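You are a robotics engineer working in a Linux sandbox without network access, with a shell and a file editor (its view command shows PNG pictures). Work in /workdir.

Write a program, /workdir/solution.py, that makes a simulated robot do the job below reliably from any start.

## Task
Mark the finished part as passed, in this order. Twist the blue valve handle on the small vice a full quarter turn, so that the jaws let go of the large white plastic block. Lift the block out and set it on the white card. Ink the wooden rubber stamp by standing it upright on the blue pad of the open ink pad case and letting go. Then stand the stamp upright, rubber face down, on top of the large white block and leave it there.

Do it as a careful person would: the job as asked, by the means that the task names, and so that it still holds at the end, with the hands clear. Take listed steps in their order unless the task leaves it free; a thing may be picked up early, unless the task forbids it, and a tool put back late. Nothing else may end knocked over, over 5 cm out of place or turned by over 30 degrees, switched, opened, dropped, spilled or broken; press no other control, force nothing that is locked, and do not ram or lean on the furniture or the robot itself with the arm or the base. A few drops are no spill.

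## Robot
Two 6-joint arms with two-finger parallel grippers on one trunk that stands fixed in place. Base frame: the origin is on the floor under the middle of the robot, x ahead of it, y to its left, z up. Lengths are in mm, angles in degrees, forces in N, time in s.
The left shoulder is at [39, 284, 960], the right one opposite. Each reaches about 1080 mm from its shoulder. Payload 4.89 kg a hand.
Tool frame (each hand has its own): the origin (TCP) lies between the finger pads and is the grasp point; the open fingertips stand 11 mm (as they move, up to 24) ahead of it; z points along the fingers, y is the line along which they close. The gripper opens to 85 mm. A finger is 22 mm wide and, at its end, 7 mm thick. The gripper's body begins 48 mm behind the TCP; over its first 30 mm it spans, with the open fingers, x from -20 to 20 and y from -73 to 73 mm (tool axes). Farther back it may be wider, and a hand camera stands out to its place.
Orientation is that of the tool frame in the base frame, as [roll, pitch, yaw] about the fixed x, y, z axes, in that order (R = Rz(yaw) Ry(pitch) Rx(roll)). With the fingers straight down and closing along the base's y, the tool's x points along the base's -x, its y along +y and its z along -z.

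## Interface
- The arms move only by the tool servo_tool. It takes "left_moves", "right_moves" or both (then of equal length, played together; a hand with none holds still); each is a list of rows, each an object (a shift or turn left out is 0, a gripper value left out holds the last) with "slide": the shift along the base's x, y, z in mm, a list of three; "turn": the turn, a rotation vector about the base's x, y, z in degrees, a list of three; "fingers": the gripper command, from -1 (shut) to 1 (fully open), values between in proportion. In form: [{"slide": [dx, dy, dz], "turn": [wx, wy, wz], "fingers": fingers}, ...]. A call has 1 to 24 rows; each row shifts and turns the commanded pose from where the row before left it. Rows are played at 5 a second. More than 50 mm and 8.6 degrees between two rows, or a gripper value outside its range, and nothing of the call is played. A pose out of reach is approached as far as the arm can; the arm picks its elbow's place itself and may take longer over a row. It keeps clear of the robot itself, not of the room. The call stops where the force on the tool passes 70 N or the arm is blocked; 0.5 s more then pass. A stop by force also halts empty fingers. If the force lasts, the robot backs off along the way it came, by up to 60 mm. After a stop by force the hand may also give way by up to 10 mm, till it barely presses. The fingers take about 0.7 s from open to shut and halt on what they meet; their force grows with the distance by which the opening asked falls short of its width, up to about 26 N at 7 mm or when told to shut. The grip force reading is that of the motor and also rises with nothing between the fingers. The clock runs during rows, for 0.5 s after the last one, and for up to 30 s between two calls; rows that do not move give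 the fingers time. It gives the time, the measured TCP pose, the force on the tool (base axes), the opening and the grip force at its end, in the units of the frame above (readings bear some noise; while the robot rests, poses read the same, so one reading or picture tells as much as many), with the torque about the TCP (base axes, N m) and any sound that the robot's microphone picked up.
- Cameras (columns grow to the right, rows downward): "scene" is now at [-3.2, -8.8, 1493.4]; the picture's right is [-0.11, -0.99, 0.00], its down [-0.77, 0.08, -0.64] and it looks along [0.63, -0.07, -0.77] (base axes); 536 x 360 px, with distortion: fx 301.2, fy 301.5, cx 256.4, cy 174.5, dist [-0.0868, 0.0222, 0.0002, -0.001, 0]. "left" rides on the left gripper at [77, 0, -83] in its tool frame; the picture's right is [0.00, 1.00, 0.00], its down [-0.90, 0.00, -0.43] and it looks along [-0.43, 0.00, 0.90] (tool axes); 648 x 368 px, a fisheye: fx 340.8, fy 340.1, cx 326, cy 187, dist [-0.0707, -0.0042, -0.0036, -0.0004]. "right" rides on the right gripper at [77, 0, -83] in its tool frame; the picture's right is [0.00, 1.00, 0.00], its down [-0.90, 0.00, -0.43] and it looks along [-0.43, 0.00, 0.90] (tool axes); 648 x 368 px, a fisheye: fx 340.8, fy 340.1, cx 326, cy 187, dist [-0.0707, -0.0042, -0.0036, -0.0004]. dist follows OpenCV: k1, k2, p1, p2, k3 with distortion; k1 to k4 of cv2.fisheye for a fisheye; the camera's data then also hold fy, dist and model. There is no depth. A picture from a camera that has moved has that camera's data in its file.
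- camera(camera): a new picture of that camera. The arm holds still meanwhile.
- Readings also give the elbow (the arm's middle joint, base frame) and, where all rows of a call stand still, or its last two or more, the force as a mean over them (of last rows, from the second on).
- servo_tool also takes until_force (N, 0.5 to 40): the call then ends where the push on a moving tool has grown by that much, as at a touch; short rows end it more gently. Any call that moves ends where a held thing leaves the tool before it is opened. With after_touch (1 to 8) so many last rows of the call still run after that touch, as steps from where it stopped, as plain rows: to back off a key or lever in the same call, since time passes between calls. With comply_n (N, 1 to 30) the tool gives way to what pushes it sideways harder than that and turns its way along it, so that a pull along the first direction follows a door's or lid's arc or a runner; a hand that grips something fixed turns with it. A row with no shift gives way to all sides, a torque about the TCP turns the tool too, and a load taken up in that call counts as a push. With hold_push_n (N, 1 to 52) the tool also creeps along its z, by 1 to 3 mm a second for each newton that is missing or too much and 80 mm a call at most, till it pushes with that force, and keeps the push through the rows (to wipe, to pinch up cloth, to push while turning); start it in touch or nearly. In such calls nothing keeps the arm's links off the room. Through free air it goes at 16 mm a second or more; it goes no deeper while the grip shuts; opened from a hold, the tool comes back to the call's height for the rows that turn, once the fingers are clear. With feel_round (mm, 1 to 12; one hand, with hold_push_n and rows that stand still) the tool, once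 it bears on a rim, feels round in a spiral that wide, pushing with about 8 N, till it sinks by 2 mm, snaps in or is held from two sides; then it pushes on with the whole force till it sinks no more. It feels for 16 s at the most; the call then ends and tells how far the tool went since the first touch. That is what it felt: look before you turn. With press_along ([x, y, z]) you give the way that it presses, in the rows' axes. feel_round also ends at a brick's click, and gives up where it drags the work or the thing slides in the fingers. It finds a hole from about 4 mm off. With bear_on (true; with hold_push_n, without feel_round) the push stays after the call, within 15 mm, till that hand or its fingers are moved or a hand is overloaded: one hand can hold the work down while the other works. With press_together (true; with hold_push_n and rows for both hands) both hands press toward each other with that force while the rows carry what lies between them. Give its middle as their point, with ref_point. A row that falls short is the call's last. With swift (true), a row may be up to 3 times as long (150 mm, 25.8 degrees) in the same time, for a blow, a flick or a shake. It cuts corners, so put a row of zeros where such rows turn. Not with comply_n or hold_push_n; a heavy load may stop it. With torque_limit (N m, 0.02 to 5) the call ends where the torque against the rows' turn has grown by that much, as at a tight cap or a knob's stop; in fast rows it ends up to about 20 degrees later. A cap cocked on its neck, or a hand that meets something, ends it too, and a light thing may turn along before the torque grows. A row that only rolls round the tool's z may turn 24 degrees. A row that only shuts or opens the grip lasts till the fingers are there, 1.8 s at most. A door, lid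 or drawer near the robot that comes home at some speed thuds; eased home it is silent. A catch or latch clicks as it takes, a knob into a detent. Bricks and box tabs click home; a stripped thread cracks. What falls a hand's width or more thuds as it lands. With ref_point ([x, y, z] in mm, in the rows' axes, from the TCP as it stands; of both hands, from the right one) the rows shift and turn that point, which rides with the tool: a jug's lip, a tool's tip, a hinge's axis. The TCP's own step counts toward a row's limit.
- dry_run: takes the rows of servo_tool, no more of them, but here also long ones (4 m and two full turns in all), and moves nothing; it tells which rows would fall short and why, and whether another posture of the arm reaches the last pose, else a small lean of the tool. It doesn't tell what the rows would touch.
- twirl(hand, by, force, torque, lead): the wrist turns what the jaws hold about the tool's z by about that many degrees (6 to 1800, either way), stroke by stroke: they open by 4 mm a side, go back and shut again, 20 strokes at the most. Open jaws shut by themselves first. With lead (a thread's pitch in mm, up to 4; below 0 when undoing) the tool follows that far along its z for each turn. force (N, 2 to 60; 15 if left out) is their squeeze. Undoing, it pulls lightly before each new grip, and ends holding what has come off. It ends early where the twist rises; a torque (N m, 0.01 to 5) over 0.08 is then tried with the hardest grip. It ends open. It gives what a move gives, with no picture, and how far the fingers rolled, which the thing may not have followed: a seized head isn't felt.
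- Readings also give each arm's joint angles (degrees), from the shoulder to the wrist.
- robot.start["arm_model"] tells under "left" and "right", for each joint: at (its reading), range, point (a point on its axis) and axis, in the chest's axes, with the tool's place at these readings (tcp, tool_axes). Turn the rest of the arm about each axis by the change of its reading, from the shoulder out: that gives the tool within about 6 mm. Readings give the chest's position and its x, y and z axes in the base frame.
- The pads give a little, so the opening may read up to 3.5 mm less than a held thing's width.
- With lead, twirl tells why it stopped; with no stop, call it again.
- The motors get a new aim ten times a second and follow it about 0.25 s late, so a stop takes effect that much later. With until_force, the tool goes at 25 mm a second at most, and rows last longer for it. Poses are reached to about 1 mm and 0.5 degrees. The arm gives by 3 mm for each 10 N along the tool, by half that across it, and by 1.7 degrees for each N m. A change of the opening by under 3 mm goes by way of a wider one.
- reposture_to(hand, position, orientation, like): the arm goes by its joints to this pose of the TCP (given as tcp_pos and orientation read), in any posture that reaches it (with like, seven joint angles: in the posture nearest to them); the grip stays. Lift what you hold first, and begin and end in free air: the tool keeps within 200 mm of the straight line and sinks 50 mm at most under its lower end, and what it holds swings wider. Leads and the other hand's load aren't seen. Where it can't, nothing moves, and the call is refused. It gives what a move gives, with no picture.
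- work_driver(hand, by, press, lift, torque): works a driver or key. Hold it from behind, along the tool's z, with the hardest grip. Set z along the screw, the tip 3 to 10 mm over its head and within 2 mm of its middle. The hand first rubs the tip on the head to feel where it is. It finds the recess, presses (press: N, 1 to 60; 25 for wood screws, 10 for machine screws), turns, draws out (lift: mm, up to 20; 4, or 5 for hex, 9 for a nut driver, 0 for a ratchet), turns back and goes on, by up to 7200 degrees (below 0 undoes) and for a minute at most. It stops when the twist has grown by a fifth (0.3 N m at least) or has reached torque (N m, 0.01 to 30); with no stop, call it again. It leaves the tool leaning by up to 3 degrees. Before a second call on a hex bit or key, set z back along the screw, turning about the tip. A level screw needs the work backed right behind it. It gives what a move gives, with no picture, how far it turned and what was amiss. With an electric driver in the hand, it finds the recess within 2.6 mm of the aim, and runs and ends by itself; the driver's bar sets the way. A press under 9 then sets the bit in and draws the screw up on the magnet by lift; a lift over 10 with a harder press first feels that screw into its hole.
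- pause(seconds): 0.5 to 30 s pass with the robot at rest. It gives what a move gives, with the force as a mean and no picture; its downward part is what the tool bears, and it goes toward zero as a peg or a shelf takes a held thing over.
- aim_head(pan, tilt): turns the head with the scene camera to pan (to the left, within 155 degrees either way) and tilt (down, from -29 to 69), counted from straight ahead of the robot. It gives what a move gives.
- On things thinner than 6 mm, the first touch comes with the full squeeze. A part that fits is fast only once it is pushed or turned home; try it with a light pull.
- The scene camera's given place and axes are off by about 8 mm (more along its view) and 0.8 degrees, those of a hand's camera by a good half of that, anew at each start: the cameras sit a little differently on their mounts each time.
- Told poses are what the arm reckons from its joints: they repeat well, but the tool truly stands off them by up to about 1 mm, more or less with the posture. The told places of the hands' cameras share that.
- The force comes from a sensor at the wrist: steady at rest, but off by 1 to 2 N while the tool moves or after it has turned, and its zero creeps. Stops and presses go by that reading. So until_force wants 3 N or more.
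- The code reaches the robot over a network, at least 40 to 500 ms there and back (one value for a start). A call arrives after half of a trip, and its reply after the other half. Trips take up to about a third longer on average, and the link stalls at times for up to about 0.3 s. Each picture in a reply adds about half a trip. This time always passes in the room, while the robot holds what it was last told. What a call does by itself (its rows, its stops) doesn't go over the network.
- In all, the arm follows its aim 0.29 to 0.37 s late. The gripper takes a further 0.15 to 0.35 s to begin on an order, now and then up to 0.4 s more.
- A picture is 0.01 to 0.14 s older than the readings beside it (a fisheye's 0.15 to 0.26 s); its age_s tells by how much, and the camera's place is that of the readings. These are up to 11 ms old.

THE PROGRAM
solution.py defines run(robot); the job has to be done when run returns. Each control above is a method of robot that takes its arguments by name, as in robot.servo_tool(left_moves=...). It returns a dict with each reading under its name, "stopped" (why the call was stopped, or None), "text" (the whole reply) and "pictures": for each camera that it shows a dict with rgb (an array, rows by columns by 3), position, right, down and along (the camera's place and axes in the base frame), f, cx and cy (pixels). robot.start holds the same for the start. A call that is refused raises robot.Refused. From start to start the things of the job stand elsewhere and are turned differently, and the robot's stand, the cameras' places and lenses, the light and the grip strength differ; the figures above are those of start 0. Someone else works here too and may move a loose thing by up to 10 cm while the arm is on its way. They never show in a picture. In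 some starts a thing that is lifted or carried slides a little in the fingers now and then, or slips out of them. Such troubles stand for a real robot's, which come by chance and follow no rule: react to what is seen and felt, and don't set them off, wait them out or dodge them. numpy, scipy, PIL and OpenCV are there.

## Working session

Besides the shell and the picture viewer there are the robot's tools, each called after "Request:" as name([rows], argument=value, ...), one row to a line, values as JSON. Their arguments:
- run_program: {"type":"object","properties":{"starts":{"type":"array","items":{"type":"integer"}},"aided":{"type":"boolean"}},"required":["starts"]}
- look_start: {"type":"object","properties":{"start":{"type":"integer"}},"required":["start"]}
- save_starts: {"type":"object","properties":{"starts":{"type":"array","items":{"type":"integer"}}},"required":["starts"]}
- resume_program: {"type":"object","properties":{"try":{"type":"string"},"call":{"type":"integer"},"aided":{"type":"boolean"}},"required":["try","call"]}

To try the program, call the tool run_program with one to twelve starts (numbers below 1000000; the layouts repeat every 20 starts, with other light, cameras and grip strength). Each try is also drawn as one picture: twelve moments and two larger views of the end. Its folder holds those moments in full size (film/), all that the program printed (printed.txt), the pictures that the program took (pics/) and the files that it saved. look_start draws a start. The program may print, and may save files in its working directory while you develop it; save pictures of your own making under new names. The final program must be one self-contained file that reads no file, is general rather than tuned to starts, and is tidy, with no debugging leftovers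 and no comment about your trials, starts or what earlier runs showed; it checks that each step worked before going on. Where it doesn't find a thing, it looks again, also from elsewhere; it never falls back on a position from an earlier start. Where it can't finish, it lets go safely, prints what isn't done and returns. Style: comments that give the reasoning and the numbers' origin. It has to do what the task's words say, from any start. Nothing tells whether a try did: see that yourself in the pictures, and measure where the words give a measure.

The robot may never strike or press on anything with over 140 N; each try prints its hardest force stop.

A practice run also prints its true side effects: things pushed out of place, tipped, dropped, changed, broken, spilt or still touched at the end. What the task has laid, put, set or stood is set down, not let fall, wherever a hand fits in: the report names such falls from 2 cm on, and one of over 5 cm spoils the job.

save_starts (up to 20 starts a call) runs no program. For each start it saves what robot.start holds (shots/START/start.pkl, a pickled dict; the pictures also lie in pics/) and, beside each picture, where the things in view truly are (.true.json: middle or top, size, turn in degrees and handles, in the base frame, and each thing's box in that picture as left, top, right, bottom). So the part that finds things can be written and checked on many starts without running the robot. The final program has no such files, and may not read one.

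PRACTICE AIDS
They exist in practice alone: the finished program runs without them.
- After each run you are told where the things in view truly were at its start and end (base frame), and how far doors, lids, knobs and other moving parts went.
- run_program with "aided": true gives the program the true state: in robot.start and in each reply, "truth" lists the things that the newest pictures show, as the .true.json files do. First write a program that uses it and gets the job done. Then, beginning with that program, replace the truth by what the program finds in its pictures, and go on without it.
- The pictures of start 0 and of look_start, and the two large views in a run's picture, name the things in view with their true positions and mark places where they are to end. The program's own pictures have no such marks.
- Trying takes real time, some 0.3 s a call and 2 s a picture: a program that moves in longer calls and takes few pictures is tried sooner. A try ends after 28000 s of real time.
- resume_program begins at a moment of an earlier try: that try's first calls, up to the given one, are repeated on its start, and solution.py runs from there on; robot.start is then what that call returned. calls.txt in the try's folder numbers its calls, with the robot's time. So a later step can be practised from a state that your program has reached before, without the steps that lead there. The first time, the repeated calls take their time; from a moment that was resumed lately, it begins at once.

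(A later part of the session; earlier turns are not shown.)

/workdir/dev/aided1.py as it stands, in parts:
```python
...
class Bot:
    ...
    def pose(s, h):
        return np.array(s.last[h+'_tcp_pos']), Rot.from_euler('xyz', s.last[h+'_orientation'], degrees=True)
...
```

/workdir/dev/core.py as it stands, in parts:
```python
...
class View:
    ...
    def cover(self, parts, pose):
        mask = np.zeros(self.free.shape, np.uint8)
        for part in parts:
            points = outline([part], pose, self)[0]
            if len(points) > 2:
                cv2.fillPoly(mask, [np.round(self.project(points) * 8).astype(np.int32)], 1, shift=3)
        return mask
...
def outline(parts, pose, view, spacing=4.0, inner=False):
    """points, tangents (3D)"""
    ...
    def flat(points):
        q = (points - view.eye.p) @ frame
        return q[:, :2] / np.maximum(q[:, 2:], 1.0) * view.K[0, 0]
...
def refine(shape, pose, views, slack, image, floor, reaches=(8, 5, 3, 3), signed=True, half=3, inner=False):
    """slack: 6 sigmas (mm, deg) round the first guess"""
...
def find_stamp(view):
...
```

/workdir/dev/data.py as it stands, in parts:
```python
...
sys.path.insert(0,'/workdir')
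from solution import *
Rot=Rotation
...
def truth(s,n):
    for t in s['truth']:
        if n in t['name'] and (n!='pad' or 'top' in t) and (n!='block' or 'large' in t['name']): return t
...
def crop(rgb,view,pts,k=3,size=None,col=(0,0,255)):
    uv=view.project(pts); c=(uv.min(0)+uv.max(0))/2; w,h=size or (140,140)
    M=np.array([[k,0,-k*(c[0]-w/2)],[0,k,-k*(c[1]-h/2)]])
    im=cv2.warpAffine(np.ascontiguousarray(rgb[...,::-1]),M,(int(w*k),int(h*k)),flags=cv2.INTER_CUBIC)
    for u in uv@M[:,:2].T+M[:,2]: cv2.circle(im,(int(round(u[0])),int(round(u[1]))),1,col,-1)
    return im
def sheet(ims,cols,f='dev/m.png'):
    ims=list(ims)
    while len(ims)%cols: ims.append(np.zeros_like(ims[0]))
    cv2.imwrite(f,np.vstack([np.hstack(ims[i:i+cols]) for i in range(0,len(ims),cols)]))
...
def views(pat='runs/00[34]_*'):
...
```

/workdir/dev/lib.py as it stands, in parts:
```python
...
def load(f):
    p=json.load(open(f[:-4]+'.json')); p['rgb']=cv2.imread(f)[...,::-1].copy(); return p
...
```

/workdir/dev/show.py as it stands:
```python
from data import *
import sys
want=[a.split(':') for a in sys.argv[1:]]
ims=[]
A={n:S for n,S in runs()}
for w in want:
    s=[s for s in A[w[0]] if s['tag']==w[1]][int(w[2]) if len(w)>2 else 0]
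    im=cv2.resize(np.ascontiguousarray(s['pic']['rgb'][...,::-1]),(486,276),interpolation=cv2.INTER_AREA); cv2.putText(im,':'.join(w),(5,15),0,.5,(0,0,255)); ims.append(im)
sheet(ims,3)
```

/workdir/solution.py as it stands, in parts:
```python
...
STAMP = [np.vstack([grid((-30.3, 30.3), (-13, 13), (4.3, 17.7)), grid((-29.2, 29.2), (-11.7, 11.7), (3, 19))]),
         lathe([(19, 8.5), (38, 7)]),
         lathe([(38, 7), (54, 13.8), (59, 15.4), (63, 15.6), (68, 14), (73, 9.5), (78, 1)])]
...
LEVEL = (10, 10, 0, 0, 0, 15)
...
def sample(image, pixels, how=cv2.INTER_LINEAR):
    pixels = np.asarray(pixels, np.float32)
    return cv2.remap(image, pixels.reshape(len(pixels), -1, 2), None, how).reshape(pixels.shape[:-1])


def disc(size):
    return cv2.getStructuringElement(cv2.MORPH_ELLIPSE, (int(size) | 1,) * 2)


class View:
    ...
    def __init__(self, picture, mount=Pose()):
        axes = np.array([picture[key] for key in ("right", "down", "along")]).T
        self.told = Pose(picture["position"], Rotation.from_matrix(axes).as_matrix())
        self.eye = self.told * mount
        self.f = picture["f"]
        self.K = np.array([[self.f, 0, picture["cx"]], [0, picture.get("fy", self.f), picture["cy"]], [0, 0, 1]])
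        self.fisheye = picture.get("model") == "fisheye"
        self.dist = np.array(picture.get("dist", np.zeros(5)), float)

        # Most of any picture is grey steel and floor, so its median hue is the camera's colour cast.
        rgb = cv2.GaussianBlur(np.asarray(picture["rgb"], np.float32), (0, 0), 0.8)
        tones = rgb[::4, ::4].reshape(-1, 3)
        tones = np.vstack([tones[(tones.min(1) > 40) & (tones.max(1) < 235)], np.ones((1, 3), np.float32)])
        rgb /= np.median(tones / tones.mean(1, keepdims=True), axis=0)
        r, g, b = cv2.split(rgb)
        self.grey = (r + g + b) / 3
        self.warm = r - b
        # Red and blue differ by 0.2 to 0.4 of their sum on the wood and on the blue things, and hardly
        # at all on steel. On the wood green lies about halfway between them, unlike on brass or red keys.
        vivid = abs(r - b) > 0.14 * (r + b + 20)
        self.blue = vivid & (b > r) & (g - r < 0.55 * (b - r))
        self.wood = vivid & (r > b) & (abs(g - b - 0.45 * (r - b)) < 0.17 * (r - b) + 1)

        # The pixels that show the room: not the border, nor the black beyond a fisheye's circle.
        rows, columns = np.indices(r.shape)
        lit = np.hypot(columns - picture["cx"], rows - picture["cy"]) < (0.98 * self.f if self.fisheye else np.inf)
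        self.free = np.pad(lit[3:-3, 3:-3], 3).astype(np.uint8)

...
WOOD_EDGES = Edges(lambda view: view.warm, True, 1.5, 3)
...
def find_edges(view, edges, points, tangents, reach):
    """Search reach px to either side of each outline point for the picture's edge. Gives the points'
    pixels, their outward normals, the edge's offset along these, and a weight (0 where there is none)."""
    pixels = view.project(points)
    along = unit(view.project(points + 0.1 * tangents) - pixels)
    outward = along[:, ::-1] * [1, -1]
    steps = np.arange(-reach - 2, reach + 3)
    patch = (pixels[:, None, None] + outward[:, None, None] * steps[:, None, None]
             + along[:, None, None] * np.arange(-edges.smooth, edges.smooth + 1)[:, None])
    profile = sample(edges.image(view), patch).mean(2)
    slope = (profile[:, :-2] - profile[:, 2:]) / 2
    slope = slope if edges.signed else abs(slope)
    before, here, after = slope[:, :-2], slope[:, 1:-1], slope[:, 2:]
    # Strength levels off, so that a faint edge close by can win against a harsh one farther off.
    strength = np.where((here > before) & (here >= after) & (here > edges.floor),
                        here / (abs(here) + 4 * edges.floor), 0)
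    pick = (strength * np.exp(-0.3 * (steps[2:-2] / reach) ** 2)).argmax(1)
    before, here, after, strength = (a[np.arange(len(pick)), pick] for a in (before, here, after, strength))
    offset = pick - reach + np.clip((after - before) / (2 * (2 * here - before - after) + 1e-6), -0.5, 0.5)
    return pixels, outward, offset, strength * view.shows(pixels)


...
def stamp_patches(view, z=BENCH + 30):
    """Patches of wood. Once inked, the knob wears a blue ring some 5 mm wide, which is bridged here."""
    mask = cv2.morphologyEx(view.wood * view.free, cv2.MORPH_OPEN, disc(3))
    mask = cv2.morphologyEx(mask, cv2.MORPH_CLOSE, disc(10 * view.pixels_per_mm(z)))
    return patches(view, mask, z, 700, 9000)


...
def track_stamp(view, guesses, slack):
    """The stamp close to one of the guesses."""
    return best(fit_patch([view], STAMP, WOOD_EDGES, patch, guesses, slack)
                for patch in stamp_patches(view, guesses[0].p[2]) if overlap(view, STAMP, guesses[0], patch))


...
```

```bash
cd /workdir && cat dev/t5.py && ls runs/004_start6 runs/004_start6/* | head -70 && cat runs/004_start6/log.txt | cut -c1-330 | head -70
```

```text
from data import *
import sys,time,collections
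what=sys.argv[1]
ALL=[s for n,S in views() for s in S]
cfg=dict(valve=(lambda v,c:find_valve(v),15,180,('vice','valve','valve_after')),pad=(lambda v,c:find_pad(v),0,180,('pad_held',)),
 stamp=(lambda v,c:find_stamp([v]),39,180,('stamp_far','stamp','stamp_set')),card=(lambda v,c:find_card(v,c+[50,30,0],350),0,360,('card_far','card_held','block_set','block_stampheld')),
 block=(lambda v,c:find_block([v],c+[20,-13,0],170),0,90,('vice','valve_after','block','block_set','block_stampheld')))[what]
f,dz,per,tags=cfg; R=collections.defaultdict(list); t0=time.time();n=0
for s in ALL:
    t=truth(s,what)
    if s['tag'] not in tags or not t: continue
    if s['run']=='6' and s['tag'] in('card_held','block_set','block_stampheld'): continue
    for o,shape,d in (('block',cube(),0),('stamp',STAMP,39)):
        u=truth(s,o)
        if o!=what and u and what!='stamp': s['v'].hide(shape,flat(np.array(u['centre'])-[0,0,d],u['yaw']))
    c=np.array(t.get('top',t.get('centre')))-[0,0,dz]; n+=1
    r=f(s['v'],c)
    if r.pose is None: R[s['tag']].append(f"{s['run']}:none"); continue
    e=np.linalg.norm(r.pose.p-c); a=(r.pose.yaw-t.get('yaw',-t.get('now',0))+per/2)%per-per/2
    txt=f"{r.score:.2f}"+(f"({s['run']}:{e:.0f}mm,{a:.0f},t{r.pose.tilt:.0f})" if e>3.5 or abs(a)>4 or r.pose.tilt>1 else '')
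    if what in('card','block'):   # best false alarm with the thing blanked
        s['v'].hide(CARD if what=='card' else cube(),flat(c,t['yaw'])); txt+=f"/{f(s['v'],c).score:.2f}"
    R[s['tag']].append(txt.replace('0.','.'))
for k,v in R.items(): print(what,k,' '.join(v))
print('s/call',(time.time()-t0)/n)
runs/004_start6/calls.txt
runs/004_start6/film.png
runs/004_start6/log.txt
runs/004_start6/printed.txt
runs/004_start6/shots.pkl
runs/004_start6/solution.py

runs/004_start6:
calls.txt
film
film.png
log.txt
pics
printed.txt
shots.pkl
solution.py

runs/004_start6/film:
00_0s.png
01_7s.png
02_18s.png
03_23s.png
04_35s.png
05_41s.png
06_54s.png
07_60s.png
08_70s.png
09_76s.png
10_84s.png
11_84s.png

runs/004_start6/pics:
000_left.json
000_left.png
000_right.json
000_right.png
000_scene.json
000_scene.png
002_right.json
002_right.png
004_right.json
004_right.png
007_right.json
007_right.png
024_right.json
024_right.png
026_right.json
026_right.png
031_right.json
031_right.png
033_right.json
033_right.png
035_right.json
035_right.png
042_right.json
042_right.png
045_left.json
045_left.png
048_left.json
048_left.png
054_left.json
054_left.png
056_left.json
056_left.png
059_left.json
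059_left.png
064_left.json
064_left.png
066_left.json
066_left.png
go right 2.4 [720.3, -50.8, 1000.0] [-179.9, 0.0, 180.0] F [0.3, 0.2, 1.3] M [-0.04, 0.03, 0.0] gap 85.2 0.0 None []
look card_far [('valve', [900.0, -195.0, 881.0], 90.0, None), ('block', [850.0, -110.0, 862.0], -90.0, 0), ('card', [720.0, -51.0, 830.0], 26.0, 0), ('stamp', [656.0, 342.0, 869.0], -58.0, 0), ('pad', [588.0, 172.0, 844.0], -4.0, None)]
go right 4.0 [819.9, -155.1, 990.9] [179.9, 0.0, 180.0] F [-0.3, 0.3, 1.2] M [-0.04, -0.02, -0.02] gap 85.2 0.0 None []
look vice [('valve', [900.0, -195.0, 881.0], 90.0, None), ('block', [850.0, -110.0, 862.0], -90.0, 0), ('card', [720.0, -51.0, 830.0], 26.0, 0), ('stamp', [656.0, 342.0, 869.0], -58.0, 0), ('pad', [588.0, 172.0, 844.0], -4.0, None)]
go right 7.2 [885.0, -194.9, 947.1] [-179.8, -0.1, 90.2] F [1.1, -0.6, 4.2] M [-0.09, 0.22, 0.05] gap 85.2 0.1 None []
look valve [('valve', [900.0, -195.0, 881.0], 90.0, None), ('block', [850.0, -110.0, 862.0], -90.0, 0), ('card', [720.0, -51.0, 830.0], 26.0, 0), ('stamp', [656.0, 342.0, 869.0], -58.0, 0), ('pad', [588.0, 172.0, 844.0], -4.0, None)]
go right 8.8 [899.9, -194.8, 930.0] [179.7, 0.0, 89.8] F [1.3, -0.6, 4.6] M [-0.07, 0.26, 0.05] gap 35.5 0.1 None []
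go right 10.6 [899.8, -195.1, 902.1] [-179.8, 0.1, 89.8] F [-0.9, -0.4, 0.7] M [0.06, -0.13, -0.01] gap 35.5 0.0 None []
grip right 12.4 [900.1, -195.1, 902.3] [-179.8, 0.1, 89.9] F [-0.2, -0.2, 0.7] M [0.02, -0.13, 0.01] gap 8.0 23.6 None []
rows right 13.5 [900.1, -195.1, 902.3] [-179.8, 0.1, 104.1] F [-0.1, -0.4, -0.6] M [0.13, -0.02, -0.04] gap 8.0 23.9 None []
rows right 14.5 [900.1, -195.1, 902.3] [-179.8, 0.1, 118.1] F [0.5, 0.7, 0.0] M [-0.23, 0.07, -0.06] gap 8.0 23.6 None []
rows right 15.6 [900.1, -195.1, 902.3] [-179.8, 0.1, 131.8] F [-0.8, -0.6, -0.2] M [0.17, 0.02, -0.05] gap 8.0 23.8 None []
rows right 16.6 [900.1, -195.0, 902.3] [-179.8, 0.1, 145.8] F [-0.7, 0.4, -0.7] M [-0.05, -0.16, -0.04] gap 8.0 23.4 None []
rows right 17.7 [900.1, -195.0, 902.3] [-179.8, 0.1, 160.2] F [0.0, 0.5, -0.1] M [-0.12, -0.19, -0.07] gap 8.0 24.2 None []
rows right 18.8 [900.1, -195.0, 902.3] [-179.9, 0.1, 174.1] F [-0.8, 0.6, -0.5] M [-0.05, -0.14, -0.05] gap 8.0 23.5 None []
rows right 20.0 [900.2, -195.1, 902.3] [-179.9, 0.1, -175.2] F [-1.2, 0.5, -1.3] M [-0.03, -0.19, -0.41] gap 10.0 24.2 stopped in row 2 (right hand): the torque grew by the amount asked; the commanded pose is now the measured one ['stopped in row 2 (right hand): the torque grew by the amount asked; the commanded pose is now the 
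grip right 21.9 [900.2, -195.1, 902.3] [-179.9, 0.2, -174.7] F [-0.4, -0.3, -1.1] M [0.06, -0.08, 0.0] gap 34.8 0.1 None []
go right 22.7 [900.0, -195.0, 945.2] [-179.9, 0.1, -174.7] F [-0.2, -0.2, -1.9] M [0.04, -0.06, -0.01] gap 34.8 0.0 None []
go right 24.2 [884.5, -194.8, 946.5] [-179.9, 0.2, -180.0] F [0.1, -0.2, -0.6] M [0.05, 0.0, 0.0] gap 85.2 0.1 None []
look valve_after [('valve', [900.0, -195.0, 881.0], -0.0, None), ('block', [850.0, -110.0, 862.0], -90.0, 0), ('card', [720.0, -51.0, 830.0], 26.0, 0), ('stamp', [656.0, 342.0, 869.0], -58.0, 0), ('pad', [588.0, 172.0, 844.0], -4.0, None)]
go right 25.8 [850.1, -109.9, 947.5] [-180.0, -0.2, 180.0] F [-0.3, -0.5, -0.9] M [0.08, -0.05, 0.0] gap 85.2 0.0 None []
look block [('valve', [900.0, -195.0, 881.0], -0.0, None), ('block', [850.0, -110.0, 862.0], -90.0, 0), ('card', [720.0, -51.0, 830.0], 26.0, 0), ('stamp', [656.0, 342.0, 869.0], -58.0, 0), ('pad', [588.0, 172.0, 844.0], -4.0, None)]
go right 27.3 [850.3, -109.9, 917.3] [-180.0, -0.1, 180.0] F [-0.7, -1.1, -0.5] M [0.19, -0.11, -0.01] gap 62.5 0.0 None []
go right 29.2 [850.6, -110.1, 886.8] [-180.0, -0.1, 180.0] F [0.6, 0.2, -0.1] M [-0.04, 0.09, 0.03] gap 62.5 0.2 None []
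grip right 31.6 [850.6, -110.1, 886.9] [-180.0, -0.1, 180.0] F [0.6, 0.3, 0.1] M [-0.05, 0.08, 0.04] gap 40.0 23.5 None []
look block_gripped [('valve', [900.0, -195.0, 881.0], -0.0, None), ('block', [850.0, -110.0, 862.0], -90.0, 0), ('card', [720.0, -51.0, 830.0], 26.0, 0), ('stamp', [656.0, 342.0, 869.0], -58.0, 0), ('pad', [588.0, 172.0, 844.0], -4.0, None)]
go right 32.6 [849.6, -110.1, 923.8] [179.9, 0.4, -180.0] F [0.6, 0.5, -1.4] M [-0.08, 0.08, 0.01] gap 31.2 0.6 None []
look block_held [('valve', [900.0, -195.0, 881.0], -0.0, None), ('block', [854.0, -123.0, 865.0], -97.0, 9), ('card', [720.0, -51.0, 830.0], 26.0, 0), ('stamp', [656.0, 342.0, 869.0], -58.0, 0), ('pad', [588.0, 172.0, 844.0], -4.0, None)]
go right 33.7 [845.8, -108.1, 923.5] [179.8, 0.3, 180.0] F [0.0, 1.1, 0.1] M [-0.14, 0.03, 0.01] gap 0.0 19.5 stopped in row 2 (right hand): the held thing left the tool; the commanded pose is now the measured one ['stopped in row 2 (right hand): the held thing left the tool; the commanded pose is now the measured one']
look card_held [('valve', [900.0, -195.0, 881.0], -0.0, None), ('block', [854.0, -123.0, 865.0], -97.0, 9), ('card', [720.0, -51.0, 830.0], 26.0, 0), ('stamp', [656.0, 342.0, 869.0], -58.0, 0), ('pad', [588.0, 172.0, 844.0], -4.0, None)]
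go right 35.2 [721.5, -52.3, 885.0] [180.0, 0.1, 180.0] F [0.2, 0.7, -0.8] M [-0.1, 0.05, 0.02] gap 0.0 19.4 None []
go right 38.1 [719.9, -51.0, 865.5] [180.0, 0.0, 180.0] F [0.8, 0.0, -0.4] M [-0.01, 0.11, 0.0] gap 0.0 19.6 None []
grip right 40.2 [719.9, -51.0, 865.4] [180.0, 0.0, 180.0] F [0.6, 0.0, -0.6] M [-0.02, 0.11, 0.0] gap 85.2 0.0 None []
go right 41.2 [720.7, -50.9, 939.9] [180.0, 0.0, 180.0] F [0.6, 0.3, -0.6] M [-0.05, 0.09, -0.02] gap 85.2 0.1 None []
look block_set [('valve', [900.0, -195.0, 881.0], -0.0, None), ('block', [854.0, -123.0, 865.0], -97.0, 9), ('card', [720.0, -51.0, 830.0], 26.0, 0), ('stamp', [656.0, 342.0, 869.0], -58.0, 0), ('pad', [588.0, 172.0, 844.0], -4.0, None)]
go right 44.2 [499.0, -420.5, 1101.1] [179.8, 0.2, -180.0] F [0.2, 0.1, -0.5] M [-0.02, 0.03, -0.01] gap 85.2 0.1 None []
go left 45.9 [655.2, 342.4, 1018.7] [-179.9, -0.2, 180.0] F [-0.2, -0.6, 0.0] M [0.06, -0.03, 0.01] gap 85.2 0.1 None []
look stamp_far [('valve', [900.0, -195.0, 881.0], -0.0, None), ('block', [854.0, -123.0, 865.0], -97.0, 9), ('card', [720.0, -51.0, 830.0], 26.0, 0), ('stamp', [656.0, 342.0, 869.0], -58.0, 0), ('pad', [588.0, 172.0, 844.0], -4.0, None)]
go left 47.6 [656.7, 341.7, 959.4] [179.9, 0.1, -148.0] F [0.9, 0.8, 1.2] M [-0.1, 0.15, 0.02] gap 85.2 0.2 None []
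look stamp [('valve', [900.0, -195.0, 881.0], -0.0, None), ('block', [854.0, -123.0, 865.0], -97.0, 9), ('card', [720.0, -51.0, 830.0], 26.0, 0), ('stamp', [656.0, 342.0, 869.0], -58.0, 0), ('pad', [588.0, 172.0, 844.0], -4.0, None)]
go left 49.2 [656.1, 342.6, 938.9] [179.9, 0.0, -147.9] F [1.0, 0.6, 1.8] M [-0.07, 0.15, 0.0] gap 60.5 0.1 None []
go left 51.7 [655.9, 341.3, 893.2] [179.9, 0.0, -147.9] F [0.1, 0.1, -0.4] M [0.0, 0.03, 0.01] gap 60.5 0.1 None []
grip left 53.6 [655.9, 341.3, 893.3] [179.9, 0.0, -147.9] F [0.3, -0.2, -0.3] M [0.05, 0.05, 0.01] gap 31.2 23.8 None []
go left 54.4 [655.5, 342.7, 924.6] [179.9, -0.1, -147.9] F [0.2, 0.1, -1.7] M [-0.02, 0.02, 0.02] gap 31.2 0.3 None []
look stamp_held [('valve', [900.0, -195.0, 881.0], -0.0, None), ('block', [854.0, -123.0, 865.0], -97.0, 9), ('card', [720.0, -51.0, 830.0], 26.0, 0), ('stamp', [656.0, 343.0, 900.0], -58.0, 0), ('pad', [588.0, 172.0, 844.0], -4.0, None)]
go left 58.4 [583.8, 116.6, 930.0] [-179.6, 0.1, 85.7] F [-3.5, -2.3, -5.8] M [0.26, -0.55, -0.01] gap 31.2 24.0 None []
look pad_held [('valve', [900.0, -195.0, 881.0], -0.0, None), ('block', [854.0, -123.0, 865.0], -97.0, 9), ('card', [720.0, -51.0, 830.0], 26.0, 0), ('stamp', [583.0, 116.0, 905.0], 175.0, 1), ('pad', [588.0, 172.0, 844.0], -4.0, None)]
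go left 59.6 [587.9, 172.4, 921.8] [179.9, -0.1, 85.8] F [-4.0, -2.6, -5.0] M [0.32, -0.61, 0.0] gap 31.2 23.3 None []
look over [('valve', [900.0, -195.0, 881.0], -0.0, None), ('block', [854.0, -123.0, 865.0], -97.0, 9), ('card', [720.0, -51.0, 830.0], 26.0, 0), ('stamp', [588.0, 172.0, 897.0], 175.0, 0), ('pad', [588.0, 172.0, 844.0], -4.0, None)]
go left 62.3 [587.9, 172.0, 907.7] [179.9, -0.1, 86.3] F [-0.3, 0.4, 0.6] M [-0.07, -0.06, -0.01] gap 30.8 23.7 stopped in row 10 (left hand): the force on the tool changed by as much as was asked; the commanded pose now lies on the row's line, as far along as the tool got ["stopped in row 10 (left hand): the force on the tool c
grip left 64.3 [587.9, 172.0, 907.7] [179.9, -0.1, 86.3] F [0.0, 0.7, 0.0] M [-0.1, -0.01, -0.01] gap 85.2 0.1 None []
go left 65.4 [587.6, 172.2, 973.3] [-179.8, 0.1, 85.8] F [0.2, 0.4, -0.5] M [-0.05, 0.0, -0.03] gap 85.2 0.1 None []
look stamp_set [('valve', [900.0, -195.0, 881.0], -0.0, None), ('block', [854.0, -123.0, 865.0], -97.0, 9), ('card', [720.0, -51.0, 830.0], 26.0, 0), ('stamp', [588.0, 172.0, 883.0], 170.0, 0), ('pad', [588.0, 172.0, 844.0], -4.0, None)]
go left 66.4 [589.1, 171.7, 973.4] [-179.9, 0.1, 80.1] F [0.2, 0.2, -0.1] M [-0.03, -0.02, -0.02] gap 85.2 0.0 None []
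look stamp [('valve', [900.0, -195.0, 881.0], -0.0, None), ('block', [854.0, -123.0, 865.0], -97.0, 9), ('card', [720.0, -51.0, 830.0], 26.0, 0), ('stamp', [588.0, 172.0, 883.0], 170.0, 0), ('pad', [588.0, 172.0, 844.0], -4.0, None)]
go left 67.9 [587.0, 171.7, 953.3] [179.7, -0.1, 80.0] F [-0.1, 0.3, -0.1] M [-0.03, -0.02, 0.01] gap 60.0 0.0 None []
go left 70.4 [587.9, 172.0, 906.8] [-179.8, 0.1, 80.0] F [0.1, 0.4, 0.1] M [-0.04, 0.0, 0.01] gap 60.0 0.1 None []
grip left 72.1 [588.0, 172.0, 906.9] [-179.8, 0.1, 80.0] F [-0.1, 0.1, 0.2] M [-0.02, -0.04, 0.01] gap 31.2 24.2 None []
go left 72.9 [588.2, 172.3, 949.7] [-180.0, 0.1, 80.0] F [0.0, -0.1, -1.0] M [0.02, -0.03, -0.03] gap 31.2 23.8 None []
look stamp_held [('valve', [900.0, -195.0, 881.0], -0.0, None), ('block', [854.0, -123.0, 865.0], -97.0, 9), ('card', [720.0, -51.0, 830.0], 26.0, 0), ('stamp', [588.0, 172.0, 926.0], 170.0, 0), ('pad', [588.0, 172.0, 844.0], -4.0, None)]
go left 75.8 [820.3, -47.7, 953.3] [179.9, 0.1, 147.6] F [2.2, 1.1, 1.4] M [-0.15, 0.3, 0.01] gap 0.0 18.1 stopped in row 10 (left hand): the held thing left the tool; the commanded pose is now the measured one ['stopped in row 10 (left hand): the held thing left the tool; the commanded pose is now the measured one']
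look block_stampheld [('valve', [900.0, -195.0, 881.0], -0.0, None), ('block', [854.0, -123.0, 865.0], -97.0, 9), ('card', [720.0, -51.0, 830.0], 26.0, 0), ('stamp', [707.0, 80.0, 846.0], -156.0, 89), ('pad', [588.0, 172.0, 844.0], -4.0, None)]
go left 76.8 [820.9, -48.9, 952.8] [179.9, 0.3, 148.3] F [1.8, 1.5, 2.0] M [-0.19, 0.28, 0.01] gap 0.0 16.8 None []
look over [('valve', [900.0, -195.0, 881.0], -0.0, None), ('block', [854.0, -123.0, 865.0], -97.0, 9), ('card', [720.0, -51.0, 830.0], 26.0, 0), ('stamp', [707.0, 80.0, 846.0], -156.0, 89), ('pad', [588.0, 172.0, 844.0], -4.0, None)]
go left 79.8 [821.7, -56.9, 947.4] [179.9, 1.0, 151.7] F [0.0, -0.2, -0.2] M [0.05, 0.0, 0.01] gap 0.0 17.6 None []
grip left 82.1 [821.7, -56.9, 947.4] [179.9, 1.0, 151.7] F [-0.1, -0.1, -0.2] M [0.03, 0.0, 0.02] gap 84.8 0.0 None []
go left 83.0 [821.7, -57.8, 948.4] [179.9, 1.1, 152.2] F [0.3, -0.2, -0.2] M [0.04, 0.06, 0.0] gap 84.8 0.1 None []
look stamp_set [('valve', [900.0, -195.0, 881.0], -0.0, None), ('block', [854.0, -123.0, 865.0], -97.0, 9), ('card', [720.0, -51.0, 830.0], 26.0, 0), ('stamp', [707.0, 80.0, 846.0], -156.0, 89), ('pad', [588.0, 172.0, 844.0], -4.0, None)]
go left 84.1 [812.9, -42.5, 997.6] [-179.6, 1.4, 163.9] F [0.6, 0.0, -0.1] M [0.02, 0.09, 0.0] gap 84.8 0.0 None []
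look end [('valve', [900.0, -195.0, 881.0], -0.0, None), ('block', [854.0, -123.0, 865.0], -97.0, 9), ('card', [720.0, -51.0, 830.0], 26.0, 0), ('stamp', [707.0, 80.0, 846.0], -156.0, 89), ('pad', [588.0, 172.0, 844.0], -4.0, None)]
```

View /workdir/start0/pics/000_scene.png

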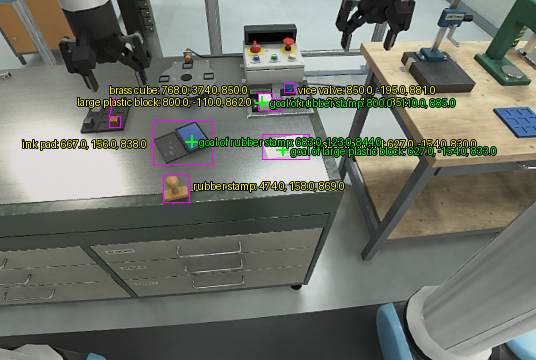

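```bash
cd /workdir && python dev/show.py 5:stamp 5:stamp_set 5:stamp_set:1 5:block_set 7:block_set 7:block_stampheld 7:card_held 10:block_stampheld 9:stamp_set:1
```

```text
(no output)
```

View /workdir/dev/m.png

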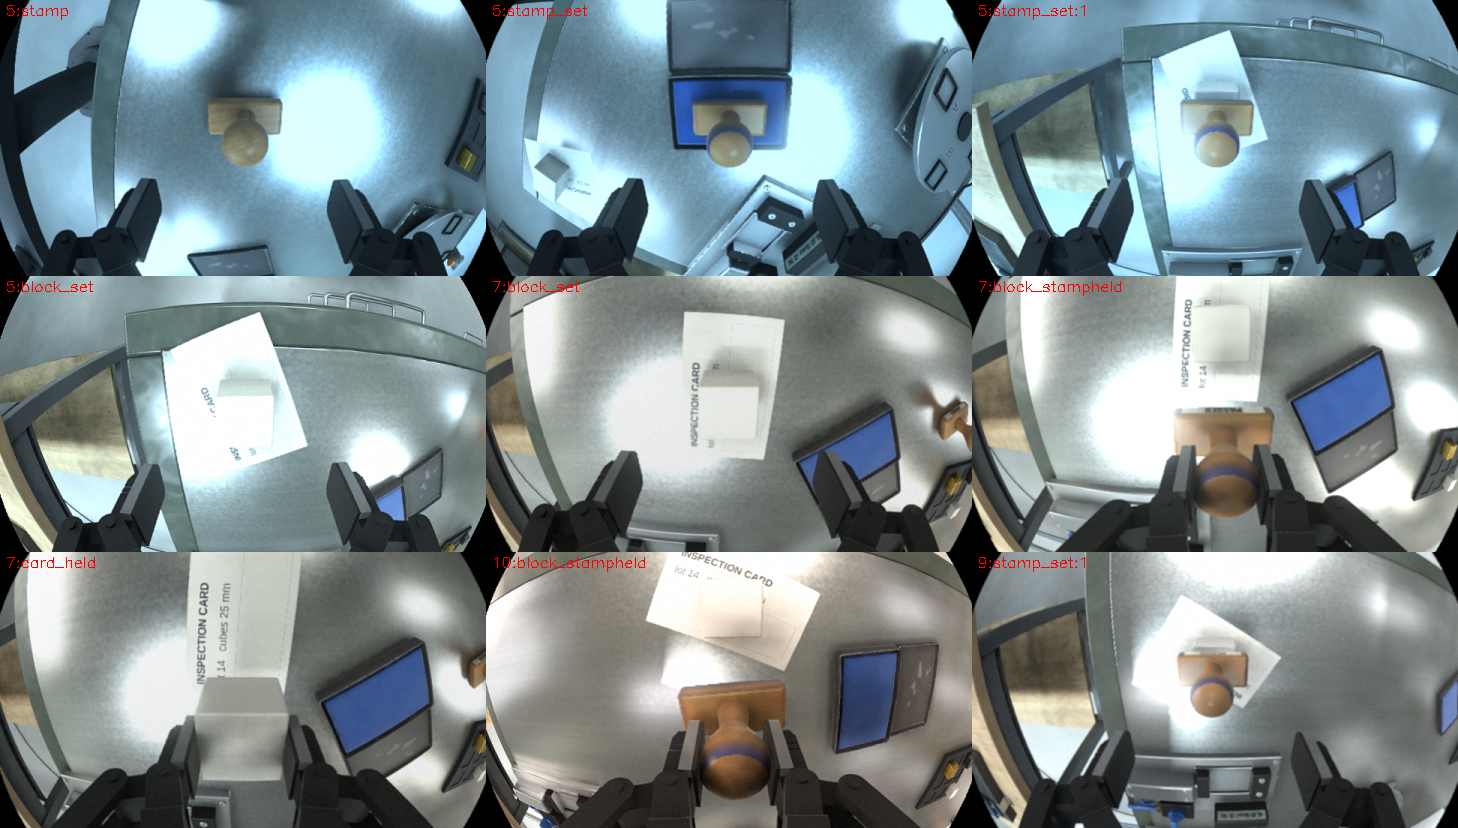

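```bash
cd /workdir && cat > dev/t7.py <<'E'
from data import *
for n,S in views():
    out=[]
    for s in S:
        if s['tag'] not in('stamp_far','stamp','stamp_set'): continue
        t=truth(s,'stamp'); v=s['v']
        if not t or t['tilt']>5: continue
        P=flat(np.array(t['centre'])-[0,0,39],t['yaw'])
        m=cv2.erode(v.cover(STAMP,P),disc(5))>0
        rgb = cv2.GaussianBlur(np.asarray(s['pic']["rgb"], np.float32), (0, 0), 0.8)
        tones = rgb[::4, ::4].reshape(-1, 3)
        tones = tones[(tones.min(1) > 40) & (tones.max(1) < 235)]
        c=np.median(tones / tones.mean(1, keepdims=True), axis=0); rgb/=c
        r,g,b=rgb[m].T
        out.append('%s %s w%.2f'%(np.percentile((r-b)/(r+b+20),[15,50,90]),np.percentile((g-b)/(r-b+1e-3),[15,50,90]),v.wood[m].mean()))
    print(n,c,' | '.join(out[:3]))
E
python dev/t7.py
```

```text
8 [0.83 1.05 1.11] [0.28 0.31 0.33] [0.42 0.44 0.46] w0.99 | [0.26 0.3  0.33] [0.43 0.45 0.47] w0.98 | [0.15 0.28 0.32] [0.4  0.45 0.5 ] w0.85
0 [0.98 1.03 0.99] [0.22 0.26 0.29] [0.45 0.47 0.48] w1.00 | [0.23 0.29 0.31] [0.45 0.47 0.49] w1.00 | [0.15 0.23 0.28] [0.4  0.45 0.52] w0.87
1 [1.   1.04 0.96] [0.23 0.27 0.3 ] [0.46 0.47 0.49] w0.99 | [0.28 0.31 0.32] [0.46 0.47 0.49] w0.98 | [0.13 0.3  0.32] [0.4  0.47 0.52] w0.84
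10 [1.05 1.01 0.93] [0.28 0.32 0.34] [0.45 0.47 0.49] w1.00 | [0.28 0.31 0.34] [0.44 0.46 0.48] w1.00 | [0.17 0.28 0.31] [0.4  0.45 0.5 ] w0.89
11 [0.97 1.02 1.01] [0.25 0.29 0.32] [0.45 0.46 0.48] w0.98 | [0.28 0.31 0.33] [0.45 0.47 0.49] w0.99 | [0.16 0.26 0.3 ] [0.39 0.44 0.5 ] w0.87
12 [0.98 1.02 1.  ] [0.25 0.29 0.31] [0.43 0.45 0.47] w1.00 | [0.3  0.32 0.34] [0.45 0.46 0.48] w1.00 | [0.14 0.24 0.31] [0.35 0.44 0.49] w0.85
13 [0.97 1.02 1.01] [0.14 0.21 0.25] [0.38 0.43 0.45] w0.86 | [0.11 0.23 0.27] [0.35 0.43 0.46] w0.80 | [0.07 0.19 0.31] [0.27 0.41 0.47] w0.67
3 [1.02 1.02 0.95] [0.27 0.3  0.32] [0.44 0.45 0.47] w1.00 | [0.26 0.31 0.33] [0.43 0.45 0.47] w0.99 | [0.17 0.29 0.32] [0.39 0.45 0.5 ] w0.88
4 [1.16 0.99 0.85] [0.23 0.27 0.29] [0.45 0.47 0.49] w1.00 | [0.28 0.3  0.32] [0.46 0.48 0.5 ] w1.00 | [0.16 0.25 0.3 ] [0.4  0.45 0.5 ] w0.89
5 [0.77 1.04 1.18] [0.22 0.25 0.27] [0.43 0.45 0.47] w0.99 | [0.19 0.24 0.29] [0.41 0.43 0.46] w0.99 | [0.14 0.21 0.28] [0.38 0.43 0.5 ] w0.84
6 [1.05 1.01 0.94] [0.24 0.3  0.32] [0.45 0.47 0.49] w0.99 | [0.3  0.33 0.35] [0.45 0.47 0.48] w0.99 | [0.18 0.29 0.32] [0.4  0.46 0.5 ] w0.89
7 [0.97 1.03 1.  ] [0.21 0.26 0.29] [0.44 0.47 0.49] w0.99 | [0.26 0.29 0.32] [0.45 0.47 0.49] w1.00 | [0.18 0.27 0.3 ] [0.4  0.46 0.5 ] w0.88
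9 [0.98 1.02 1.  ] [0.22 0.26 0.3 ] [0.41 0.44 0.46] w1.00 | [0.18 0.26 0.31] [0.39 0.44 0.46] w0.97 | [0.12 0.26 0.32] [0.32 0.43 0.48] w0.73
```

```bash
cd /workdir && cp solution.py main.py && sed -i 's/from solution import/from main import/' dev/data.py && python - <<'E'
s=open('main.py').read()
old=s[s.index("        rgb /= np.median(tones"):s.index("        self.warm = r - b")]
new='''        cast = np.median(tones / tones.mean(1, keepdims=True), axis=0)
        self.grey = (rgb / cast).mean(2)
        r, g, b = cv2.split(np.minimum(rgb / cast, 240 / cast.max()))     # burnt-out glare stays white
'''
s=s.replace(old,new)
old=s[s.index("    steps = np.arange(-reach - 2"):s.index("    before, here, after, strength = (a[")]
new='''    steps = np.arange(-reach - 4, reach + 5)
    patch = (pixels[:, None, None] + outward[:, None, None] * steps[:, None, None]
             + along[:, None, None] * np.arange(-edges.smooth, edges.smooth + 1)[:, None])
    profile = sample(edges.image(view), patch).mean(2)
    slope = (profile[:, :-2] - profile[:, 2:]) / 2
    slope = slope if edges.signed else abs(slope)
    before, here, after = slope[:, 2:-4], slope[:, 3:-3], slope[:, 4:-2]
    # An edge stands out from the slope 3 px beside it; the soft rim of a shadow or a glare does not.
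    sharp = here - np.maximum(np.minimum(slope[:, :-6], slope[:, 6:]), 0)
    # Strength levels off, so that a faint edge close by can win against a harsh one farther off.
    strength = np.where((here > before) & (here >= after) & (sharp > edges.floor),
                        sharp / (abs(sharp) + 4 * edges.floor), 0)
    pick = (strength * np.exp(-0.3 * (steps[4:-4] / reach) ** 2)).argmax(1)
'''
s=s.replace(old,new)
open('main.py','w').write(s)
E
nproc; for w in valve pad stamp card block; do python dev/t5.py $w > dev/o_$w.txt 2>&1 & done; wait; cat dev/o_*.txt
python - <<'E'
import json,glob,numpy as np
for i in range(20):
    T={}
    for f in glob.glob(f'/workdir/shots/{i}/**/*.true.json',recursive=True):
        d=json.load(open(f))
        for t in (d if isinstance(d,list) else d.get('things',d)):
            T[t['name']+('_top' if 'top' in t else '')]=t
    g=lambda n:np.array(T[n].get('centre',T[n].get('top')))[:2]
    v=g('vice valve')
    L=lambda p:int(np.hypot(*(p-[60,420])));R=lambda p:int(np.hypot(*(p-[60,-420])))
    print(i,v,*[f"{n[:6]} {(g(n)-v).astype(int)} L{L(g(n))} R{R(g(n))}" for n in('inspection card','ink pad_top','rubber stamp') if n in T])
E
```

```text
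2
block vice .84/.71 .85/.74 .87/.54 .82/.62 .86/.65 .82/.65 .78/.61 .89/.53 .79/.73 .89/.61 .86/.69 .85/.53 .83/.55
block valve_after .84/.34 .80/.51 .92/.38 .92/.26 .88/.42 .87/.23 .93/.52 .89/.42 .90/.55 .90/.61 .89/.41 .88/.48 .91/.42
block block .90/.50 .94/.52 .95/.53 .97/.58 .98/.51 .97/.53 .92/.73 .87/.55 .95/.55 .88/.53 .95/.62 .94/.55 .96/.62
block block_set .86/.68 .83/.68 .88/.70 .89/.73 .92/.70 .90/.70 .95/.85 .88/.76 .75/.69 .80/.73 .76(7:13mm,-0,t0)/.76 .83/.64
block block_stampheld .82/.91 .92/.53 .92/.87 .71(10:33mm,-22,t0)/.90 .85/.80 .76/.63 .80/.61 .85/.91 .82/.76 .73/.66 .74/.67 .84/.63
s/call 0.3684306031181699
card card_far .96/.00 .82/.65 .87/.39 .95(10:4mm,-0,t0)/.74 .97/.71 1.00/.30 .75(13:4mm,0,t0)/.53 1.00/.09 .92/.38 .85/.76 .99/.30 .86/.41 .96/.00
card card_held .99/.40 .80/.44 .84/.36 .93/.29 .82/.23 .92/.35 .93/.43 .96/.37 .95/.39 .90/.52 .91(7:25mm,-0,t0)/.46 .98/.39
card block_set .98/.35 .83/.28 .96/.33 1.00/.46 .98/.46 .71/.39 .94/.78 1.00/.08 .96/.70 .79(5:160mm,69,t0)/.79 .90/.41 .63/.44
card block_stampheld .90/.40 .90/.36 .92/.27 .88/.17 .85/.34 .87/.37 .85(13:5mm,-0,t0)/.39 .98/.37 .93/.44 .80/.36 .65(7:205mm,125,t0)/.65 .83/.35
s/call 0.807435332512369
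pad pad_held .88 .90 .90 .89 .89 .95 .88 .90 .99 .89 .89 .81 .73
s/call 0.06923600343557504
0 [ 850. -195.] inspec [-223   41] L806 R626 ink pa [-167  318] L690 R826 rubber [-376  353] L489 R710
1 [ 850. -245.] inspec [-270   24] L825 R556 ink pa [-235  425] L604 R817 rubber [-319  673] L471 R970
2 [ 800. -195.] inspec [-251   15] L774 R544 ink pa [-241  224] L633 R671 rubber [-268  361] L536 R752
3 [ 850. -145.] inspec [-276  -25] L782 R571 ink pa [-298  459] L503 R883 rubber [-320  583] L470 R978
4 [ 800. -245.] inspec [-256   -7] L828 R512 ink pa [-212  316] L632 R721 rubber [-152  556] L598 R938
5 [ 850. -195.] inspec [-318    7] L769 R525 ink pa [-158  189] L762 R755 rubber [-243  466] L566 R881
6 [ 900. -195.] inspec [-180  144] L810 R756 ink pa [-312  367] L583 R793 rubber [-244  537] L601 R967
7 [ 800. -195.] inspec [-259  156] L664 R613 ink pa [-197  278] L639 R740 rubber [-238  443] L530 R835
8 [ 900. -145.] inspec [-188   45] L833 R726 ink pa [-165  206] L764 R828 rubber [-310  425] L548 R878
9 [ 850. -195.] inspec [-224   55] L796 R631 ink pa [-154  504] L645 R967 rubber [-283  682] L511 R1039
10 [ 850. -195.] inspec [-307  325] L563 R731 ink pa [-220  457] L591 R888 rubber [-319  625] L471 R971
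11 [ 800. -145.] inspec [-316  166] L582 R611 ink pa [-172  291] L630 R801 rubber [-312  332] L487 R742
12 [ 850. -195.] inspec [-286  101] L719 R600 ink pa [-186  265] L698 R777 rubber [-343  413] L490 R779
13 [ 800. -195.] inspec [-181   24] L813 R611 ink pa [-268  221] L614 R649 rubber [-225  404] L556 R812
14 [ 850. -145.] inspec [-212   58] L768 R667 ink pa [-180  238] L692 R797 rubber [-212  412] L597 R897
15 [ 900. -245.] inspec [-319  248] L667 R671 ink pa [-345  508] L519 R843 rubber [-291  677] L549 R1013
16 [ 850. -195.] inspec [-259   72] L759 R608 ink pa [-320  268] L584 R681 rubber [-180  523] L616 R965
17 [ 850. -145.] inspec [-213  -11] L815 R634 ink pa [-252  197] L651 R715 rubber [-160  347] L666 R885
18 [ 850. -195.] inspec [-285   85] L732 R592 ink pa [-319  423] L508 R801 rubber [-183  422] L636 R887
19 [ 900. -195.] inspec [-246    1] L854 R635 ink pa [-318  231] L648 R693 rubber [-276  429] L593 R863bash:  1915 Killed                     python dev/t5.py $w > dev/o_$w.txt 2>&1
```

```bash
cd /workdir && python dev/t5.py valve; python dev/t5.py stamp; sed -n 1,12p runs/004_start6/calls.txt | cut -c1-200; cat runs/004_start6/printed.txt | cut -c1-600 | head -30; cat runs/004_start6/pics/002_right.json | head -c 700
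```

```text
valve vice .96 .97 .98 .97 .96 .96 .97(13:4mm,0,t0) .96 .97 .97 .95 .97 .95
valve valve .89 .93 .95 .93 .93 .87 .83 .92 .93 .93 .93 .93 .92
valve valve_after .96 .92 .94 .96 .96 .94 .95 .96 .95 .96 .92 .93 .96
s/call 0.03475761413574219
stamp stamp_far .84 .88 .92 .93 .92 .89 .89 .98 .87 .84 .97 .98 .97
stamp stamp .97 .88 .82 .89 .98 .88 .94 .84 .79 .88 .85 .91 .83 .79 .95 .89 .98 .90 .87 .82 .96 .88 .98 .88 .96 .87
stamp stamp_set .91 .88 .89 .85 .90 .79 .88 .91 .88 .86 .91 .82 .76 .81 .91 .88 .91 .85 .91 .62(5:43mm,0,t0) .89 .43(6:354mm,-13,t95) .88 .78 .82 .64
s/call 0.19829550889822153
1 2.4 s servo_tool
2 2.5 s camera
3 4.0 s servo_tool
4 4.1 s camera
5 7.2 s servo_tool
6 7.3 s camera
7 8.8 s servo_tool
8 10.6 s servo_tool
9 12.4 s servo_tool
10 13.5 s servo_tool
11 14.5 s servo_tool
12 15.6 s servo_tool
{"position": [643.7, -50.5, 1082.6], "right": [-0.0011, 1.0, -0.0001], "down": [0.9023, 0.0011, 0.4311], "along": [0.4311, 0.0004, -0.9023], "f": 340.8, "cx": 326.0, "cy": 187.0, "fy": 340.1, "dist": [-0.0707, -0.0042, -0.0036, -0.0004], "model": "fisheye", "age_s": 0.2}
```

```bash
cd /workdir && cat > dev/t8.py <<'E'
from data import *
ims=[]
for pat,idx in (('runs/004_start5',1),('runs/004_start9',1),('runs/004_start13',0)):
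  for n,S in views(pat):
    s=[s for s in S if s['tag']=='stamp_set'][idx]; v=s['v']; t=truth(s,'stamp')
    P=flat(np.array(t['centre'])-[0,0,39],t['yaw'])
    r=find_stamp([v]); print(n,r.pose.p,P.p,r.score,track_stamp(v,[P],LEVEL).score, refine(STAMP,P,[v],WOOD_EDGES,LEVEL,(6,4,3))[1:])
    pts=outline(STAMP,P,v)[0]
    ims.append(crop(s['pic']['rgb'],v,pts,k=2.5,size=(150,130)))
    m=sum(list(stamp_patches(v)))
    ims.append(crop(np.dstack([v.wood*255,m*255,m*0]).astype(np.uint8),v,pts,k=2.5,size=(150,130),col=(255,0,0)))
    ims.append(crop(np.dstack([np.clip(v.warm*2+60,0,255)]*3).astype(np.uint8),v,pts,k=2.5,size=(150,130)))
sheet(ims,3)
E
python dev/t8.py
```

```text
5 [ 545.34 -180.16  830.  ] [ 533. -188.  870.] 0.6170411045918793 0.7222925054400973 (np.float64(0.7647058823529411), np.float64(1.0))
9 [ 625.71 -139.9   870.  ] [ 624. -141.  870.] 0.6386674943928228 0.6386674943928228 (np.float64(0.575), np.float64(1.0))
13 [531.8  25.6 844. ] [532.  26. 844.] 0.7614058365132974 0.7654392736523532 (np.float64(0.8452380952380952), np.float64(1.0))
```

View /workdir/dev/m.png

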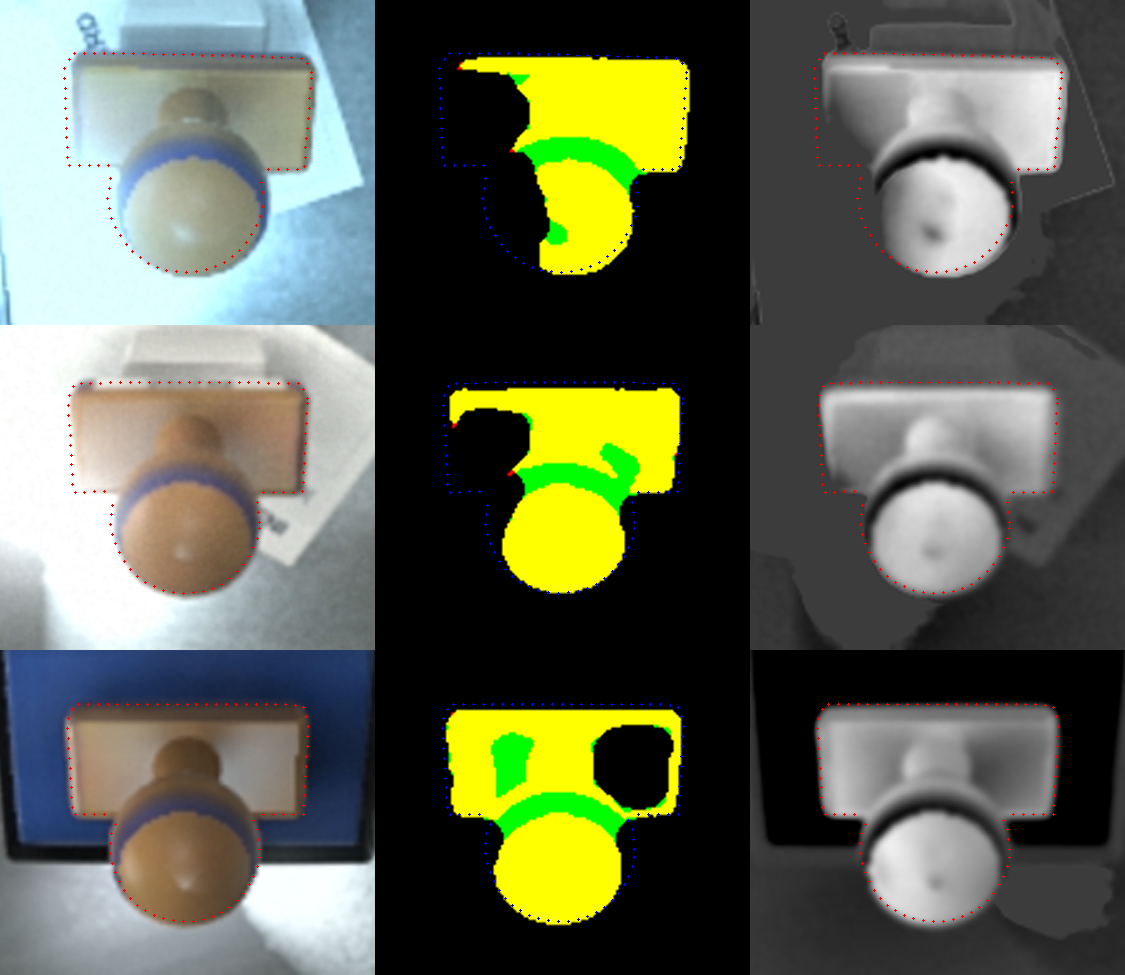

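```bash
cd /workdir && sed -i 's/vivid = abs(r - b) > 0.14 \* (r + b + 20)/vivid = abs(r - b) > np.minimum(0.14 * (r + b + 20), 30)/' main.py && python dev/t5.py valve; python dev/t5.py stamp; python dev/t5.py pad
```

```text
valve vice .96 .96 .97 .97 .96 .96 .97(13:4mm,0,t0) .95 .97 .96 .95 .97 .95
valve valve .82 .87 .90 .93 .87 .87 .83 .92 .87 .89 .88 .87 .87
valve valve_after .95 .91 .93 .96 .96 .94 .97 .96 .94 .96 .92 .92 .95
s/call 0.034805689102564104
stamp stamp_far .84 .89 .95 .93 .95 .89 .96 .98 .87 .84 .97 .99 .98
stamp stamp .97 .88 .83 .89 .99 .89 .94 .85 .80 .88 .85 .91 .86 .80 .95 .89 .98 .90 .88 .90 .96 .88 .98 .88 .97 .88
stamp stamp_set .92 .91 .89 .90 .90 .87 .89 .91 .88 .87 .91 .87 .78 .86 .91 .89 .91 .89 .91 .75 .89 .38(6:353mm,-24,t96) .88 .86 .87 .71
s/call 0.17683016336881197
pad pad_held .88 .90 .90 .89 .90 .95 .88 .90 .99 .89 .89 .81 .73
s/call 0.03592560841487004
```

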